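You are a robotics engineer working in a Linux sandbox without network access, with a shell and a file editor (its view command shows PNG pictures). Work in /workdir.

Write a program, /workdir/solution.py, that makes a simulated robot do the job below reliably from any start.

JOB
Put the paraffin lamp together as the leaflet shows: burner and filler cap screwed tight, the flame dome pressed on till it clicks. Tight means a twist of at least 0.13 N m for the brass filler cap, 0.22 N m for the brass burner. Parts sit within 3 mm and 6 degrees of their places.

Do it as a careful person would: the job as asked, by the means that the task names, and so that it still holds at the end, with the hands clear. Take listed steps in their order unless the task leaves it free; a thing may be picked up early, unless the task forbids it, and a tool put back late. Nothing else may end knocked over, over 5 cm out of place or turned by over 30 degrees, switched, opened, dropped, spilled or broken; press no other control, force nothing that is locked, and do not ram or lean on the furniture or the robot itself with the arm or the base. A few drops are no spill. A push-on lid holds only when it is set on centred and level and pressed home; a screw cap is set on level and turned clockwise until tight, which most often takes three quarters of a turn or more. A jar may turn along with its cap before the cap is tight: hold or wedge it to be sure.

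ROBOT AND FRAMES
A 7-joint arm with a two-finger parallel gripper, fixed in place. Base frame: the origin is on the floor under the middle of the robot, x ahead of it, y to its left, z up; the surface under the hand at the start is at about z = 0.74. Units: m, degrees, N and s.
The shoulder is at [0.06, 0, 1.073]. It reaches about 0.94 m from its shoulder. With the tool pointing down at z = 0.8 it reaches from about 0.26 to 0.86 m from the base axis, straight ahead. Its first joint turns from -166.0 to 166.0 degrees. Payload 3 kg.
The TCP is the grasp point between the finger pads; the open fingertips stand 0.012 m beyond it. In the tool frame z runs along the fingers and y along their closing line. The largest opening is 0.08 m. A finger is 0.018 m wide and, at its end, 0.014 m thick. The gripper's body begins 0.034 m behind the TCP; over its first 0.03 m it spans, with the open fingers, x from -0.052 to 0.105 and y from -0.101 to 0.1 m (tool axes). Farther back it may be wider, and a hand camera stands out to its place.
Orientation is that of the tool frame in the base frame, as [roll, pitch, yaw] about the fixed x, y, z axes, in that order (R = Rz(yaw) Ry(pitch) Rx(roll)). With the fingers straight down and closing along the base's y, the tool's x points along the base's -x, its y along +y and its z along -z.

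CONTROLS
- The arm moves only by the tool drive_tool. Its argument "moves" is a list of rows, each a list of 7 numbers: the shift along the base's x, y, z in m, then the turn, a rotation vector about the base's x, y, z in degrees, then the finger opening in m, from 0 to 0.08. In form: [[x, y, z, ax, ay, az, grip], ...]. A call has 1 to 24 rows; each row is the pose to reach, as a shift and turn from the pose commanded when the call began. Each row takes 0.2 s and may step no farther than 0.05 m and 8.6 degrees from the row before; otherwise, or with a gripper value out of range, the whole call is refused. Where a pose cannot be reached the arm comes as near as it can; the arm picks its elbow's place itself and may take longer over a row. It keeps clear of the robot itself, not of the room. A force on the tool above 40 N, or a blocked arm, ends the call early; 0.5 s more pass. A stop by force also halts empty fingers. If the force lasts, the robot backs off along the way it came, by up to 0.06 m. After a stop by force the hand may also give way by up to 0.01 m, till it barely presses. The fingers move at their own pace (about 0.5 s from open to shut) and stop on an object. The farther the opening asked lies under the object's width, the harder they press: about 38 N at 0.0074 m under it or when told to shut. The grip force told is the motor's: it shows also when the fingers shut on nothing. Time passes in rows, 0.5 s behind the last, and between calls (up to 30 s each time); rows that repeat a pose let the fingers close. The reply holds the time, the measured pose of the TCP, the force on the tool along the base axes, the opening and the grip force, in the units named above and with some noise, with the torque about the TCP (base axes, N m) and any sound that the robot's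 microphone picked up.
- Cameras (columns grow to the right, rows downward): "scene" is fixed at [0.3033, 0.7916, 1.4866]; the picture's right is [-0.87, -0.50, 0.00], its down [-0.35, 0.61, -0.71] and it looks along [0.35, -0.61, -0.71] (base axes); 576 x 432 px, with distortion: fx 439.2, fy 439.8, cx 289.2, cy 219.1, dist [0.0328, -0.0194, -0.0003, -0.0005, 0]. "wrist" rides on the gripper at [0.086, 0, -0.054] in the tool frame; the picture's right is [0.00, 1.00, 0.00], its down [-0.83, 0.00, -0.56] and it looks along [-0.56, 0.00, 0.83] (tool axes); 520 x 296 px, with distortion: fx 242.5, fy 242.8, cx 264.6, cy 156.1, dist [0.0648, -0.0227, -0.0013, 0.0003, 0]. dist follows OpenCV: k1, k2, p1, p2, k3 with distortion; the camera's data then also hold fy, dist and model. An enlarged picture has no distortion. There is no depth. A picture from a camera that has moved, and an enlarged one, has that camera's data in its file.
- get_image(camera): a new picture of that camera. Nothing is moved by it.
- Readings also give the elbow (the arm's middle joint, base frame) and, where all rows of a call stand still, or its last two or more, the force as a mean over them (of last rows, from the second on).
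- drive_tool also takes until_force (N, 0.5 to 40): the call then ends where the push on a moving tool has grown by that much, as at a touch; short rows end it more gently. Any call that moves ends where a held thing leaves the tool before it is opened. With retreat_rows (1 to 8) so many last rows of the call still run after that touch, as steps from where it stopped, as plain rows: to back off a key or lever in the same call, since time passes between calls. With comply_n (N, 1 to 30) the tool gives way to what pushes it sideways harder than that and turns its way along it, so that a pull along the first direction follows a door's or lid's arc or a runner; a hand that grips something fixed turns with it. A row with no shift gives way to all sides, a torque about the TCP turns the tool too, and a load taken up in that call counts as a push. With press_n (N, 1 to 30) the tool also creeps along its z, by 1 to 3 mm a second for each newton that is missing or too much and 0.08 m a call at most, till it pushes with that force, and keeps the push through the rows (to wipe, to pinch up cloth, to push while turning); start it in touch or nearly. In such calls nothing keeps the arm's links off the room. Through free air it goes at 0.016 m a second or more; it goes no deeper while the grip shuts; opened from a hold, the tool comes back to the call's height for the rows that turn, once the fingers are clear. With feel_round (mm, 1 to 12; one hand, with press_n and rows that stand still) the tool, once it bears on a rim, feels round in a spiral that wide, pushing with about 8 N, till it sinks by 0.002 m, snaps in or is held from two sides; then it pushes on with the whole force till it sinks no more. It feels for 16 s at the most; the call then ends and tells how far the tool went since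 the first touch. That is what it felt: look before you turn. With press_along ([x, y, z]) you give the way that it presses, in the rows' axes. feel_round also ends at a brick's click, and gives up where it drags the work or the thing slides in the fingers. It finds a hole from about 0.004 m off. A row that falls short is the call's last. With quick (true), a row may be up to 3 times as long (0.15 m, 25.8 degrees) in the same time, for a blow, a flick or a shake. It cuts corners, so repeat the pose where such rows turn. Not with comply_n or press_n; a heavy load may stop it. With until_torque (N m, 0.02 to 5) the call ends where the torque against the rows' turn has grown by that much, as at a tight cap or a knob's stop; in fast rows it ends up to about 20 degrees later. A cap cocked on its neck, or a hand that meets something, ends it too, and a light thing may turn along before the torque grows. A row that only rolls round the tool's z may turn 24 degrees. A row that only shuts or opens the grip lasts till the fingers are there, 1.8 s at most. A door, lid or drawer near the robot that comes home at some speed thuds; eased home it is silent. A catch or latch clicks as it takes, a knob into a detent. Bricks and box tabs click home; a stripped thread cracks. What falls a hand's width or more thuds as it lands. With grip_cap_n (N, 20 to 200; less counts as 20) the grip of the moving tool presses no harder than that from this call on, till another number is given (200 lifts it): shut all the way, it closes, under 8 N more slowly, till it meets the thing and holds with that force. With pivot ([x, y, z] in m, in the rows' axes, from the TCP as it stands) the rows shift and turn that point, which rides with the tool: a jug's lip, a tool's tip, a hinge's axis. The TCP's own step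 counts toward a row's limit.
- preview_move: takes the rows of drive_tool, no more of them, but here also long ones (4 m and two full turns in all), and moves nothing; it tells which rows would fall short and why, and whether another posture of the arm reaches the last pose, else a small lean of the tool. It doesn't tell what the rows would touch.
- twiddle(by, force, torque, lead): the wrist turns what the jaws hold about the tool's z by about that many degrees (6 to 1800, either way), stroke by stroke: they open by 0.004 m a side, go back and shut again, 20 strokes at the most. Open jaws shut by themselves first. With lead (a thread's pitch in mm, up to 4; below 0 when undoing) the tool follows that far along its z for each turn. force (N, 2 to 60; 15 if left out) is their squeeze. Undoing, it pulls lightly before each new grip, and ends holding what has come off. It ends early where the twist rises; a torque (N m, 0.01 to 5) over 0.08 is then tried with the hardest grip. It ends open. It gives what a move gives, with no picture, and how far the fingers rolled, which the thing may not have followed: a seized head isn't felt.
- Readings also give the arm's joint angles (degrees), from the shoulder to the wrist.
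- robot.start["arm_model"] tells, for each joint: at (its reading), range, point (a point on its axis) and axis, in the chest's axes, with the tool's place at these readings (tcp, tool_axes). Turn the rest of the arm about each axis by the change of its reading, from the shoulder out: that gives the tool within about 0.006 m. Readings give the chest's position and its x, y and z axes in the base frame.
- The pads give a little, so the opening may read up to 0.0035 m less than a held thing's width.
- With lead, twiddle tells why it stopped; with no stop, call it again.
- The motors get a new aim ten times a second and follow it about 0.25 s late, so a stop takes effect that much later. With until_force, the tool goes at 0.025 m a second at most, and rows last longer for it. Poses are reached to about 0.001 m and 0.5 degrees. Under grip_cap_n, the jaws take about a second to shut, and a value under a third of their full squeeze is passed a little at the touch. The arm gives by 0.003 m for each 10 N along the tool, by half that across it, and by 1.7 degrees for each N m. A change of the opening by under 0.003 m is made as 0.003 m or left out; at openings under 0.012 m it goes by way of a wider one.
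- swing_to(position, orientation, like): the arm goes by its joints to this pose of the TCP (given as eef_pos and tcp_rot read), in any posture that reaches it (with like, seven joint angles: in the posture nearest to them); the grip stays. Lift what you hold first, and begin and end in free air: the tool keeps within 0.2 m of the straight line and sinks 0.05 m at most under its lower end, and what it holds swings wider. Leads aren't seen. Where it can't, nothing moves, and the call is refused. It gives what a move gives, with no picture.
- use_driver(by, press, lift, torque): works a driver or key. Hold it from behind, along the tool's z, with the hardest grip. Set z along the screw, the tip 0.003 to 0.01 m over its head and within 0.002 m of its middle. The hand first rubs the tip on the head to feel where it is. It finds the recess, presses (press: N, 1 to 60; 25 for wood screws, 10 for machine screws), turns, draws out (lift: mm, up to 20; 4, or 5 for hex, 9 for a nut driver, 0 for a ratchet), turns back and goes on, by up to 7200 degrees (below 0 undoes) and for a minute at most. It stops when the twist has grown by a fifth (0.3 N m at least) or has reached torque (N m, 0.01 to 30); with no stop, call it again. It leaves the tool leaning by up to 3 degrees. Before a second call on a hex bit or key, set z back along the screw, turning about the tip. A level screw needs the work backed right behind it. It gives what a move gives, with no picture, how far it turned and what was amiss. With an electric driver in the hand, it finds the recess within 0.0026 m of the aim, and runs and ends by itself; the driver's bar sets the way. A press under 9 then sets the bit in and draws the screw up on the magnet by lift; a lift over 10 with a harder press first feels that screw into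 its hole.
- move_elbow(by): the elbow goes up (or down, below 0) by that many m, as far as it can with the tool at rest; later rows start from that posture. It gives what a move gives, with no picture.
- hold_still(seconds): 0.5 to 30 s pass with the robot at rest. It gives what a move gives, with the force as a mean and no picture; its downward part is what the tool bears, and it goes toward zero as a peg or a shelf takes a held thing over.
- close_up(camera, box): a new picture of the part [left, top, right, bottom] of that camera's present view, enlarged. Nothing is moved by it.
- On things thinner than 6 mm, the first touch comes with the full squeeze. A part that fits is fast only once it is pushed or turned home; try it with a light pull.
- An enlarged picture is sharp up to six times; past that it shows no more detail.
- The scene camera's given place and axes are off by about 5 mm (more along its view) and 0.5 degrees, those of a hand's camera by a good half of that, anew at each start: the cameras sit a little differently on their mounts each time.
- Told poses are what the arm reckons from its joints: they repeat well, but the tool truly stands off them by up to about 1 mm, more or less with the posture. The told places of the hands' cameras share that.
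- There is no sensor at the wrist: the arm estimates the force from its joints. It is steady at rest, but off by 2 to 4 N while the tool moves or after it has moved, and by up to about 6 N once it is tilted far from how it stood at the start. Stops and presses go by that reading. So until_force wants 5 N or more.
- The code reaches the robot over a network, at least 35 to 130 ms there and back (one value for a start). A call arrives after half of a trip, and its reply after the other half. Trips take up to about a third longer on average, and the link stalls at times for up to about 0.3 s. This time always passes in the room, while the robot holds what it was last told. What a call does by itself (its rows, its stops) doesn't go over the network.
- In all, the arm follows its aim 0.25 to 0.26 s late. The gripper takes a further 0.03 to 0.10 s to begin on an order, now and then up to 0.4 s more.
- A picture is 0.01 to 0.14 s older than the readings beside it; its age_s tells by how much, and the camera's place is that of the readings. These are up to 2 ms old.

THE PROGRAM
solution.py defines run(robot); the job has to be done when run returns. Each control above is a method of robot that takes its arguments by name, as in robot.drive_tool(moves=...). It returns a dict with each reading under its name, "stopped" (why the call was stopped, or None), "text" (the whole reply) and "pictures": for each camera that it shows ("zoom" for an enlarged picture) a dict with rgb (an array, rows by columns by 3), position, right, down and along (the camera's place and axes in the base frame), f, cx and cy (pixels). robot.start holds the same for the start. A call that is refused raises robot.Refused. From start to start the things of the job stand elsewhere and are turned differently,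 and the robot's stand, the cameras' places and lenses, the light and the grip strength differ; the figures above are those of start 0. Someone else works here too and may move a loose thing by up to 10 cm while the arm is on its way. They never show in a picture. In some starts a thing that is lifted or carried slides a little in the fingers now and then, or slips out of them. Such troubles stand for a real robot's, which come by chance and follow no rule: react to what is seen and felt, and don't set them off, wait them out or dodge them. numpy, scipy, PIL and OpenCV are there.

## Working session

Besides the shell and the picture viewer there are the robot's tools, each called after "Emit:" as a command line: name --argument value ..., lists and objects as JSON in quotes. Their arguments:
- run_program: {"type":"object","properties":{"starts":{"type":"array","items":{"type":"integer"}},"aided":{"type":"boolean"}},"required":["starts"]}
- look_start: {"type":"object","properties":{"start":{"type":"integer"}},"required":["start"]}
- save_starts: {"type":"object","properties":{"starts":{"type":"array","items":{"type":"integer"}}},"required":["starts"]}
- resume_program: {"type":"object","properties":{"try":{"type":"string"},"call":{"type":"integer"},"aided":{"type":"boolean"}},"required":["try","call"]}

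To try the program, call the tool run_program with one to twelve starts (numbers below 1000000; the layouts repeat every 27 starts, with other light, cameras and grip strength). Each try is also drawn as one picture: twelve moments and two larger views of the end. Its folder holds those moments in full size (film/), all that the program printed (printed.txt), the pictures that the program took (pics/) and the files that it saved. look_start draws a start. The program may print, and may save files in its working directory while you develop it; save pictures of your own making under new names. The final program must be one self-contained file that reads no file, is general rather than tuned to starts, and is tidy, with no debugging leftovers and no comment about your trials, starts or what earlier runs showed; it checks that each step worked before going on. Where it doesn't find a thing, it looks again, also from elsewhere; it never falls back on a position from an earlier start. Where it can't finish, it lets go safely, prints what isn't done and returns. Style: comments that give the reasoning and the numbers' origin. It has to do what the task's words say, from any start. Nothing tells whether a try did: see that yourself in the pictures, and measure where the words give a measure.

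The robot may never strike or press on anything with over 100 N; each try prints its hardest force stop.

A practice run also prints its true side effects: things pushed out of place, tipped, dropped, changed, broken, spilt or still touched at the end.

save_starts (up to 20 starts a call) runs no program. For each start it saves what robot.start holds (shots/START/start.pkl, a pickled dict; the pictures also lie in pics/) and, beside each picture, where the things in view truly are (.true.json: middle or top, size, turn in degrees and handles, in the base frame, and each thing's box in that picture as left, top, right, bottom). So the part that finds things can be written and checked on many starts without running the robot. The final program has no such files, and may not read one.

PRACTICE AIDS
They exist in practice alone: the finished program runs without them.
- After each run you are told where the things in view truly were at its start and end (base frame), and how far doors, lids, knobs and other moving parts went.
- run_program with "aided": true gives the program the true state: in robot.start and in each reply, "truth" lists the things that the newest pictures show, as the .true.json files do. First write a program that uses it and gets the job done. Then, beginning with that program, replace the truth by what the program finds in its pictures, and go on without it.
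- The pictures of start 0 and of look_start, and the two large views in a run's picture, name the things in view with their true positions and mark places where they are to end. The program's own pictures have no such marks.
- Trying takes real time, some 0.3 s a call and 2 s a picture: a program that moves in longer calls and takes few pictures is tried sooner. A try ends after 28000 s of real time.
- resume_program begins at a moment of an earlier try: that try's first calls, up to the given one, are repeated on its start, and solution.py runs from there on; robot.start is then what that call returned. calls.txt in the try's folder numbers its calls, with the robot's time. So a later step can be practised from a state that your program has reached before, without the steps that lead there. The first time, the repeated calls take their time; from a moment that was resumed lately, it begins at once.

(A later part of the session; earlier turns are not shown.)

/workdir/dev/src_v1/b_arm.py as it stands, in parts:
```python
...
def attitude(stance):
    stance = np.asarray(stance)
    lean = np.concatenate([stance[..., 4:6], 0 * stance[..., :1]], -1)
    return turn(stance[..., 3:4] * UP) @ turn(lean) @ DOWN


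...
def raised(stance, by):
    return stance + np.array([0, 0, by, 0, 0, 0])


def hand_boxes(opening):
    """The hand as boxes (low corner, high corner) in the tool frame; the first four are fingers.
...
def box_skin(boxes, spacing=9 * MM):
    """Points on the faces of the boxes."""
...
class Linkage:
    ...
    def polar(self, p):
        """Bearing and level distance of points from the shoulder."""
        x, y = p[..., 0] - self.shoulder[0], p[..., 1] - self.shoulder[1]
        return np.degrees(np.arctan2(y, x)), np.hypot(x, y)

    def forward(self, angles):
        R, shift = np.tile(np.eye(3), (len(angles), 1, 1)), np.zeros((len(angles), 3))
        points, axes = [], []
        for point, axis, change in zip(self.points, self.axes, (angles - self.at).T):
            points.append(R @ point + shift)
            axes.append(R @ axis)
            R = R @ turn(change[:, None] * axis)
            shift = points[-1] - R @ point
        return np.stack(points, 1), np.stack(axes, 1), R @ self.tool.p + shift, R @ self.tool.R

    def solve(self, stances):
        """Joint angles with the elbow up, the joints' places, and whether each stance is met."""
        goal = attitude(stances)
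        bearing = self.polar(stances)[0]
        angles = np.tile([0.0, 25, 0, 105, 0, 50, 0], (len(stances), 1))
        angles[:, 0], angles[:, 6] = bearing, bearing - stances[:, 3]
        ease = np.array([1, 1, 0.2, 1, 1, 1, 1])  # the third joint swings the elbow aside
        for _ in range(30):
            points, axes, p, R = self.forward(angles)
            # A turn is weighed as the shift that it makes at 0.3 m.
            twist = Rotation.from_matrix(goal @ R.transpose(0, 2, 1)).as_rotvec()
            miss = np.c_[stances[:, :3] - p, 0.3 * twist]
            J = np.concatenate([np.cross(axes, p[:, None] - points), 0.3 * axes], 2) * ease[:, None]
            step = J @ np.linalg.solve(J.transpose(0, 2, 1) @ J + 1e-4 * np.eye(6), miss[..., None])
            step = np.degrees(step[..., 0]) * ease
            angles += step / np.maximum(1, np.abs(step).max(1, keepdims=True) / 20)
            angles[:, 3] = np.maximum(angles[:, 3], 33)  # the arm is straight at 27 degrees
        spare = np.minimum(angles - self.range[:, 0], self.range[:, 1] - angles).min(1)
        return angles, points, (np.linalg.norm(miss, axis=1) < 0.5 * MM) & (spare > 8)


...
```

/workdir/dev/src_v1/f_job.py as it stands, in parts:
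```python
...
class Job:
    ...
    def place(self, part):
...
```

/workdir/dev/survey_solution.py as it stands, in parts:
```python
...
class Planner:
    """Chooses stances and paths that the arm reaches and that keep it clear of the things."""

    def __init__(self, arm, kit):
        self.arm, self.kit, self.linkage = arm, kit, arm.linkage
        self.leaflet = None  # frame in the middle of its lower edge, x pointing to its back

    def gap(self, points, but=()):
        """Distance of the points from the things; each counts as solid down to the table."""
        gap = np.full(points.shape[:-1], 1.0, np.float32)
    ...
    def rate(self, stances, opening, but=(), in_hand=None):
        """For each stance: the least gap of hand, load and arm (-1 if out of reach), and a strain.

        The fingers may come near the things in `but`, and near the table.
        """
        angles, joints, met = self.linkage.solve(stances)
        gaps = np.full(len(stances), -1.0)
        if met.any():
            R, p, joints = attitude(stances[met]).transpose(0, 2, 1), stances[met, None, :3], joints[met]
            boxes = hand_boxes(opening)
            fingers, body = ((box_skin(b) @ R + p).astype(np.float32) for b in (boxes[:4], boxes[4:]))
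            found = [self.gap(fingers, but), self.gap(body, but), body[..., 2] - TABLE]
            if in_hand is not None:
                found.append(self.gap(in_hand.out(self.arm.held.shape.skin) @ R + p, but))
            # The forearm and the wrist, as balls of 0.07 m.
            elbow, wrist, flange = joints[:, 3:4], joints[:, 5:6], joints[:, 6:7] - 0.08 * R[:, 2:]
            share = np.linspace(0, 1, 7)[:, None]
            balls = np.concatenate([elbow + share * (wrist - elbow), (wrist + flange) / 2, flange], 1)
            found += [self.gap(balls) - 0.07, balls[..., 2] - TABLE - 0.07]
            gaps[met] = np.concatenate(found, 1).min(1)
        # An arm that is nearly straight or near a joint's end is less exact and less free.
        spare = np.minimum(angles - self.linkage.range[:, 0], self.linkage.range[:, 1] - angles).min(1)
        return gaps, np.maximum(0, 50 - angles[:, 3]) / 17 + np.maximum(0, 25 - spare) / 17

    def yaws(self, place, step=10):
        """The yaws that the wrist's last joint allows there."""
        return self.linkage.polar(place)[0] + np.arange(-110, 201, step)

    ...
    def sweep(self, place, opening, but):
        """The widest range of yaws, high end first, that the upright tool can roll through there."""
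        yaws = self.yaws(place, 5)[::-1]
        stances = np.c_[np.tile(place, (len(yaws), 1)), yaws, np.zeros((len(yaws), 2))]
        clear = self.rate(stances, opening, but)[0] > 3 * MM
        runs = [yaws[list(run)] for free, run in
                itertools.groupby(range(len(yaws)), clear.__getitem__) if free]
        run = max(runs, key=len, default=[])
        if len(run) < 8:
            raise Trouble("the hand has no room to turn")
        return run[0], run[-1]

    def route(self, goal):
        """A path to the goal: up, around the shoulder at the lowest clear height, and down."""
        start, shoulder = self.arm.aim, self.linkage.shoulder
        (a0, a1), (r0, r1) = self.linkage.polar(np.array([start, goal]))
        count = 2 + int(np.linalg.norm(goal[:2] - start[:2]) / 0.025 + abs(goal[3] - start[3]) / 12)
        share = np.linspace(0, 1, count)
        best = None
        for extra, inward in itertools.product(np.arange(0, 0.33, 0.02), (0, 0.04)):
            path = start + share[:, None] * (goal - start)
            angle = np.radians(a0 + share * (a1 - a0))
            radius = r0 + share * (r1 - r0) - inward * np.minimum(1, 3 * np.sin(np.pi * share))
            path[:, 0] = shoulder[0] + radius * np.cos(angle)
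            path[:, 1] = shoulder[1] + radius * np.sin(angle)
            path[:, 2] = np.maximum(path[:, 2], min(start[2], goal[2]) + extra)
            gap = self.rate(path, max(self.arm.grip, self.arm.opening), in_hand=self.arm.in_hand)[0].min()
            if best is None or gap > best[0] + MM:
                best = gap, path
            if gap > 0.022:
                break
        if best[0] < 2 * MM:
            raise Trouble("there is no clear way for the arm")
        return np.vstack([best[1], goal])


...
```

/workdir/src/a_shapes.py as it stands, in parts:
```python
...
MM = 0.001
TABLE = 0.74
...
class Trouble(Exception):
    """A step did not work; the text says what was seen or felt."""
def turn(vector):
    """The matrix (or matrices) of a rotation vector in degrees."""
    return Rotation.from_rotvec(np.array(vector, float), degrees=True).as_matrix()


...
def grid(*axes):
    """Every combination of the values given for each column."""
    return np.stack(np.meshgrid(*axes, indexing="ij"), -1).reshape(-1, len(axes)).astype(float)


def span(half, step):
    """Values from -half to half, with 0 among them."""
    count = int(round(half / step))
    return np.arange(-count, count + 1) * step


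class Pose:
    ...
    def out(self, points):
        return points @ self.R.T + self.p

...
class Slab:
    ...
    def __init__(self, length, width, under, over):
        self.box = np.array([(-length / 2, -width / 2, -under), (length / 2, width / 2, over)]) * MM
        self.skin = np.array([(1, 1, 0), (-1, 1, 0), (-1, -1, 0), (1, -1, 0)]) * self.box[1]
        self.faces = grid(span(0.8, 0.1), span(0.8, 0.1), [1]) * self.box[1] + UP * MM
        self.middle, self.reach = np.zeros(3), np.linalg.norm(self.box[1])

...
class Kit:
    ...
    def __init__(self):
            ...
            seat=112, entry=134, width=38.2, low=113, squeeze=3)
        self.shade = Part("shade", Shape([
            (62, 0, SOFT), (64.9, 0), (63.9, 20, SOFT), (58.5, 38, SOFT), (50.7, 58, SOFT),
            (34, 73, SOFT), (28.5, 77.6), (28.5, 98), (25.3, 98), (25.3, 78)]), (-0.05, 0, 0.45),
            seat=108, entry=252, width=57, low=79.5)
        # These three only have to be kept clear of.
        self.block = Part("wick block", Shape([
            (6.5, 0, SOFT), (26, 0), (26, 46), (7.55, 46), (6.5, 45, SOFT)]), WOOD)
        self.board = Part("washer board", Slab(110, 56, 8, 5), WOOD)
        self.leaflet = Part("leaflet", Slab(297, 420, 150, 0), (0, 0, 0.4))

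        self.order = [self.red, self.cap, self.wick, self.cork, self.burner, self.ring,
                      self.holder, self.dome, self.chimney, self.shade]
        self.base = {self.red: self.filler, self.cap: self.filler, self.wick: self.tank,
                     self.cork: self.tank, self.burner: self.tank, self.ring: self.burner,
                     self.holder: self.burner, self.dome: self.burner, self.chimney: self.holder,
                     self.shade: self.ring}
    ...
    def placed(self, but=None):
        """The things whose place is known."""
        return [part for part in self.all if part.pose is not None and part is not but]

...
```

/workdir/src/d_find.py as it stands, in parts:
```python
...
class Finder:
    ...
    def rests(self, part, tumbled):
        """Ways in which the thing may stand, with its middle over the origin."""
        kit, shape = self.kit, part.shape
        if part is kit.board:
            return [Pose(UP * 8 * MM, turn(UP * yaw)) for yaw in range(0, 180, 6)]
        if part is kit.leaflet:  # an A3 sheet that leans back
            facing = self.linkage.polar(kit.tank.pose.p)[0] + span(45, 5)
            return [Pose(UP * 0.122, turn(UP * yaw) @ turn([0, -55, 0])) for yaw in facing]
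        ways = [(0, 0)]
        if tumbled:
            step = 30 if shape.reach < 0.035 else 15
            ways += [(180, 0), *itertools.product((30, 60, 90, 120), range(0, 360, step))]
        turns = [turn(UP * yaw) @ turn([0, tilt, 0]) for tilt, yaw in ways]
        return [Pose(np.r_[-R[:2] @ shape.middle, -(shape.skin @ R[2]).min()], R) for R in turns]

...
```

```bash
cd /workdir && sed -i 's/Pose(UP \* 0.122, turn(UP \* yaw) @ turn(\[0, -55, 0\]))/Pose(UP * 0.131, turn(UP * yaw) @ turn([0, -58, 0]))/; s/Pose(UP \* 8 \* MM, turn/Pose(UP * 4 * MM, turn/' src/d_find.py && sed -i 's/Slab(110, 56, 8, 5)/Slab(110, 56, 4, 9)/; s/\* self.box\[1\] + UP \* MM/* self.box[1] + UP * 0.1 * MM/' src/a_shapes.py && cat > src/e_plan.py <<'EOF'

# ---------------------------------------------------------------------------------------------
# Planning

class Planner:
    """Chooses stances and paths that the arm reaches and that keep it clear of the things."""

    def __init__(self, arm, kit):
        self.arm, self.kit, self.linkage = arm, kit, arm.linkage
        self.charts = {}

    def gap(self, points, but=None):
        """Distance of the points from the nearest thing."""
        gap = np.full(points.shape[:-1], 1.0, np.float32)
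        for part in self.kit.placed(but=self.arm.held):
            if part is not but:
                if self.charts.get(part, [None])[0] is not part.pose:
                    self.charts[part] = part.pose, part.shape.gaps(part.pose)
                gap = np.minimum(gap, self.charts[part][1](points))
        return gap

    def rate(self, stances, opening, but=None, load=True):
        """For each stance: the least gap of hand, load and arm (-1 if out of reach), and a strain.

        The fingers may come near the table and the part `but`; load tells if the held part counts.
        """
        angles, joints, met = self.linkage.solve(stances)
        gaps = np.full(len(stances), -1.0)
        if met.any():
            R, p = attitude(stances[met]).transpose(0, 2, 1), stances[met, None, :3]
            fingers, body = ((box_skin(boxes) @ R + p).astype(np.float32)
                             for boxes in np.split(hand_boxes(opening), [4]))
            found = [self.gap(fingers, but), self.gap(body), body[..., 2] - TABLE]
            if load and self.arm.held:
                found.append(self.gap(self.arm.in_hand.out(self.arm.held.shape.skin) @ R + p))
            # The forearm and the wrist, as balls of 0.07 m.
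            elbow, wrist = joints[met, 3:4], joints[met, 5:6]
            flange = joints[met, 6:7] - 0.08 * R[:, 2:]
            forearm = elbow + np.linspace(0, 1, 7)[:, None] * (wrist - elbow)
            balls = np.concatenate([forearm, (wrist + flange) / 2, flange], 1)
            found += [self.gap(balls) - 0.07, balls[..., 2] - TABLE - 0.07]
            gaps[met] = np.concatenate(found, 1).min(1)
        # An arm that is nearly straight or near a joint's end is less exact and less free.
        strain = np.maximum(0, 50 - angles[:, 3]) + np.maximum(0, 25 - self.linkage.spare(angles))
        return gaps, strain / 17

    def yaws(self, place, step=10):
        """The yaws that the wrist's last joint allows there."""
        return self.linkage.polar(place)[0] + np.arange(-110, 201, step)

    def choose(self, stances, cost, opening, lift=0, but=None, least=2 * MM):
        """The cheapest stance that is clear, also when raised by lift, or None.

        Stances to which the hand is let down are rated 4 mm higher: it may end in touch.
        """
        gaps, strain = self.rate(raised(stances, min(lift, 4 * MM)), opening, but, load=not lift)
        cost = cost + strain + 4 * np.maximum(0, 1 - gaps / 0.02) ** 2
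        cost += np.abs(stances[:, 3] - self.arm.aim[3]) / 600
        usable = np.flatnonzero(gaps > least)
        if len(usable) and lift:
            usable = usable[self.rate(raised(stances[usable], lift), opening)[0] > least]
        return stances[usable[cost[usable].argmin()]] if len(usable) else None

    def sweep(self, place, opening, part):
        """The widest range of yaws, high end first, that the upright tool can roll through there."""
        yaws = self.yaws(place, 5)[::-1]
        stances = np.c_[np.tile(place, (len(yaws), 1)), yaws, np.zeros((len(yaws), 2))]
        clear = self.rate(raised(stances, 4 * MM), opening, part)[0] > 3 * MM
        runs = [yaws[list(run)] for free, run in
                itertools.groupby(range(len(yaws)), clear.__getitem__) if free]
        run = max(runs, key=len, default=[])
        if len(run) < 8:
            raise Trouble(f"the hand has no room to turn the {part.name}")
        return run[0], run[-1]

    def free_spot(self, near):
        """Bare table near that point, between the lamp's bearing and the middle of the reach."""
        bearing, radius = grid(self.linkage.polar(self.kit.tank.pose.p)[0] + span(30, 2),
                               np.arange(0.42, 0.67, 0.02)).T
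        spots = self.linkage.place(bearing, radius, TABLE)
        crowding = np.maximum(0, 0.13 - self.gap(spots))  # room for the hand's half width
        return spots[np.argmin(10 * crowding + np.linalg.norm(spots - near, axis=1))]

    def route(self, goal):
        """A path to the goal: up, around the shoulder at the lowest clear height, and down."""
        start, opening = self.arm.aim, max(self.arm.grip, self.arm.opening)
        (a0, a1), (r0, r1) = self.linkage.polar(np.array([start, goal]))
        distance = np.linalg.norm(goal[:2] - start[:2])
        share = np.linspace(0, 1, 2 + int(distance / 0.025 + abs(goal[3] - start[3]) / 12))
        lowest = min(start[2], goal[2])
        if distance > 0.15 and not self.arm.held:  # over the chimney, even if it has been moved
            lowest = max(lowest, TABLE + 0.18)
        best = None
        for extra, inward in itertools.product(np.arange(0, 0.33, 0.02), (0, 0.04)):
            path = start + share[:, None] * (goal - start)
            radius = r0 + share * (r1 - r0) - inward * np.minimum(1, 3 * np.sin(np.pi * share))
            path[:, :3] = self.linkage.place(a0 + share * (a1 - a0), radius,
                                             np.maximum(path[:, 2], lowest + extra))
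            gap = self.rate(path, opening)[0].min()
            if best is None or gap > best[0] + MM:
                best = gap, path
            if gap > 0.022:
                break
        if best[0] < 2 * MM:
            raise Trouble("there is no clear way for the arm")
        return np.vstack([best[1], goal])
EOF
python3 - <<'EOF'
s=open('/workdir/src/b_arm.py').read()
s=s.replace('''    def forward(self, angles):''','''    def place(self, bearing, radius, z):
        angle = np.radians(bearing)
        return np.stack(np.broadcast_arrays(self.shoulder[0] + radius * np.cos(angle),
                                            self.shoulder[1] + radius * np.sin(angle), z), -1)

    def spare(self, angles):
        """How far the joint that is nearest to its end can still turn."""
        return np.minimum(angles - self.range[:, 0], self.range[:, 1] - angles).min(1)

    def forward(self, angles):''')
s=s.replace('''        spare = np.minimum(angles - self.range[:, 0], self.range[:, 1] - angles).min(1)
        return angles, points, (np.linalg.norm(miss, axis=1) < 0.5 * MM) & (spare > 8)
''','''        return angles, points, (np.linalg.norm(miss, axis=1) < 0.5 * MM) & (self.spare(angles) > 8)
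''')
open('/workdir/src/b_arm.py','w').write(s)
EOF
grep -n "stopped" /workdir/runs/0{08,09,10,11,12,13,14,15}*/printed.txt | sed 's/.*| //' | cut -c1-200 | sed 's/[0-9.]\+/N/g' | sort | uniq -c
```

```text
      2 /workdir/runs/N_startN/printedNtxt:N:start t N [N, N, N] jN -N F [N, -N, -N] Mz -N o N [([N, N, N], N, N, [N, N]), ([N, N, N], -N
      1 /workdir/runs/N_startN/printedNtxt:N:stopped in row N: the force on the tool changed by as much as was asked; the commanded pose now lies on the row's line, as far along as the tool got
      1 /workdir/runs/N_startN/printedNtxt:N:touch N [ Ne+N  Ne+N  Ne+N  Ne-N -Ne-N  Ne-N] [ N  -N -N  N -N  N] [N, N, -N] [N, N, -N] [N, N, 
      2 /workdir/runs/N_startN/printedNtxt:N:tw N t N [N, N, N] jN -N F [N, -N, -N] Mz -N o N [([N, N, N], N, N, [N, N]), ([N, N, N], 
      1 /workdir/runs/N_startN/printedNtxt:N:tw N t N [N, N, N] jN -N F [N, N, -N] Mz -N o N [([N, N, N], N, N, [N, N]), ([N, N, N], -
      1 /workdir/runs/N_startN/printedNtxt:N:tw N t N [N, N, N] jN -N F [N, N, N] Mz -N o N [([N, N, N], N, N, [N, N]), ([N, N, N], -N
      1 /workdir/runs/N_startN/printedNtxt:N:tw t N [N, N, N] jN -N F [N, -N, -N] Mz -N o N [([N, N, N], N, N, [N, N]), ([N, N, N], -N,
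      1 /workdir/runs/N_startN/printedNtxt:N:tw t N [N, N, N] jN -N F [N, N, -N] Mz -N o N [([N, N, N], N, N, [N, N]), ([N, N, N], -N,
      1 /workdir/runs/N_startN/printedNtxt:N:tw t N [N, N, N] jN -N F [N, N, -N] Mz -N o N [([N, N, N], N, N, [N, N]), ([N, N, N], -N, 
      1 fingers rolled: N / strokes: N / stopped: the grip shut on nothing
     11 stopped in row N: the force on the tool changed by as much as was asked
      3 stopped in row N: the torque grew by the amount asked; the commanded pose is now the measured one
      1 stops so far: N, the hardest at N N / stopped in row N: the force on the tool passed its limit at N N (the readings are from after the stop); the commanded pose is now the measured one
```

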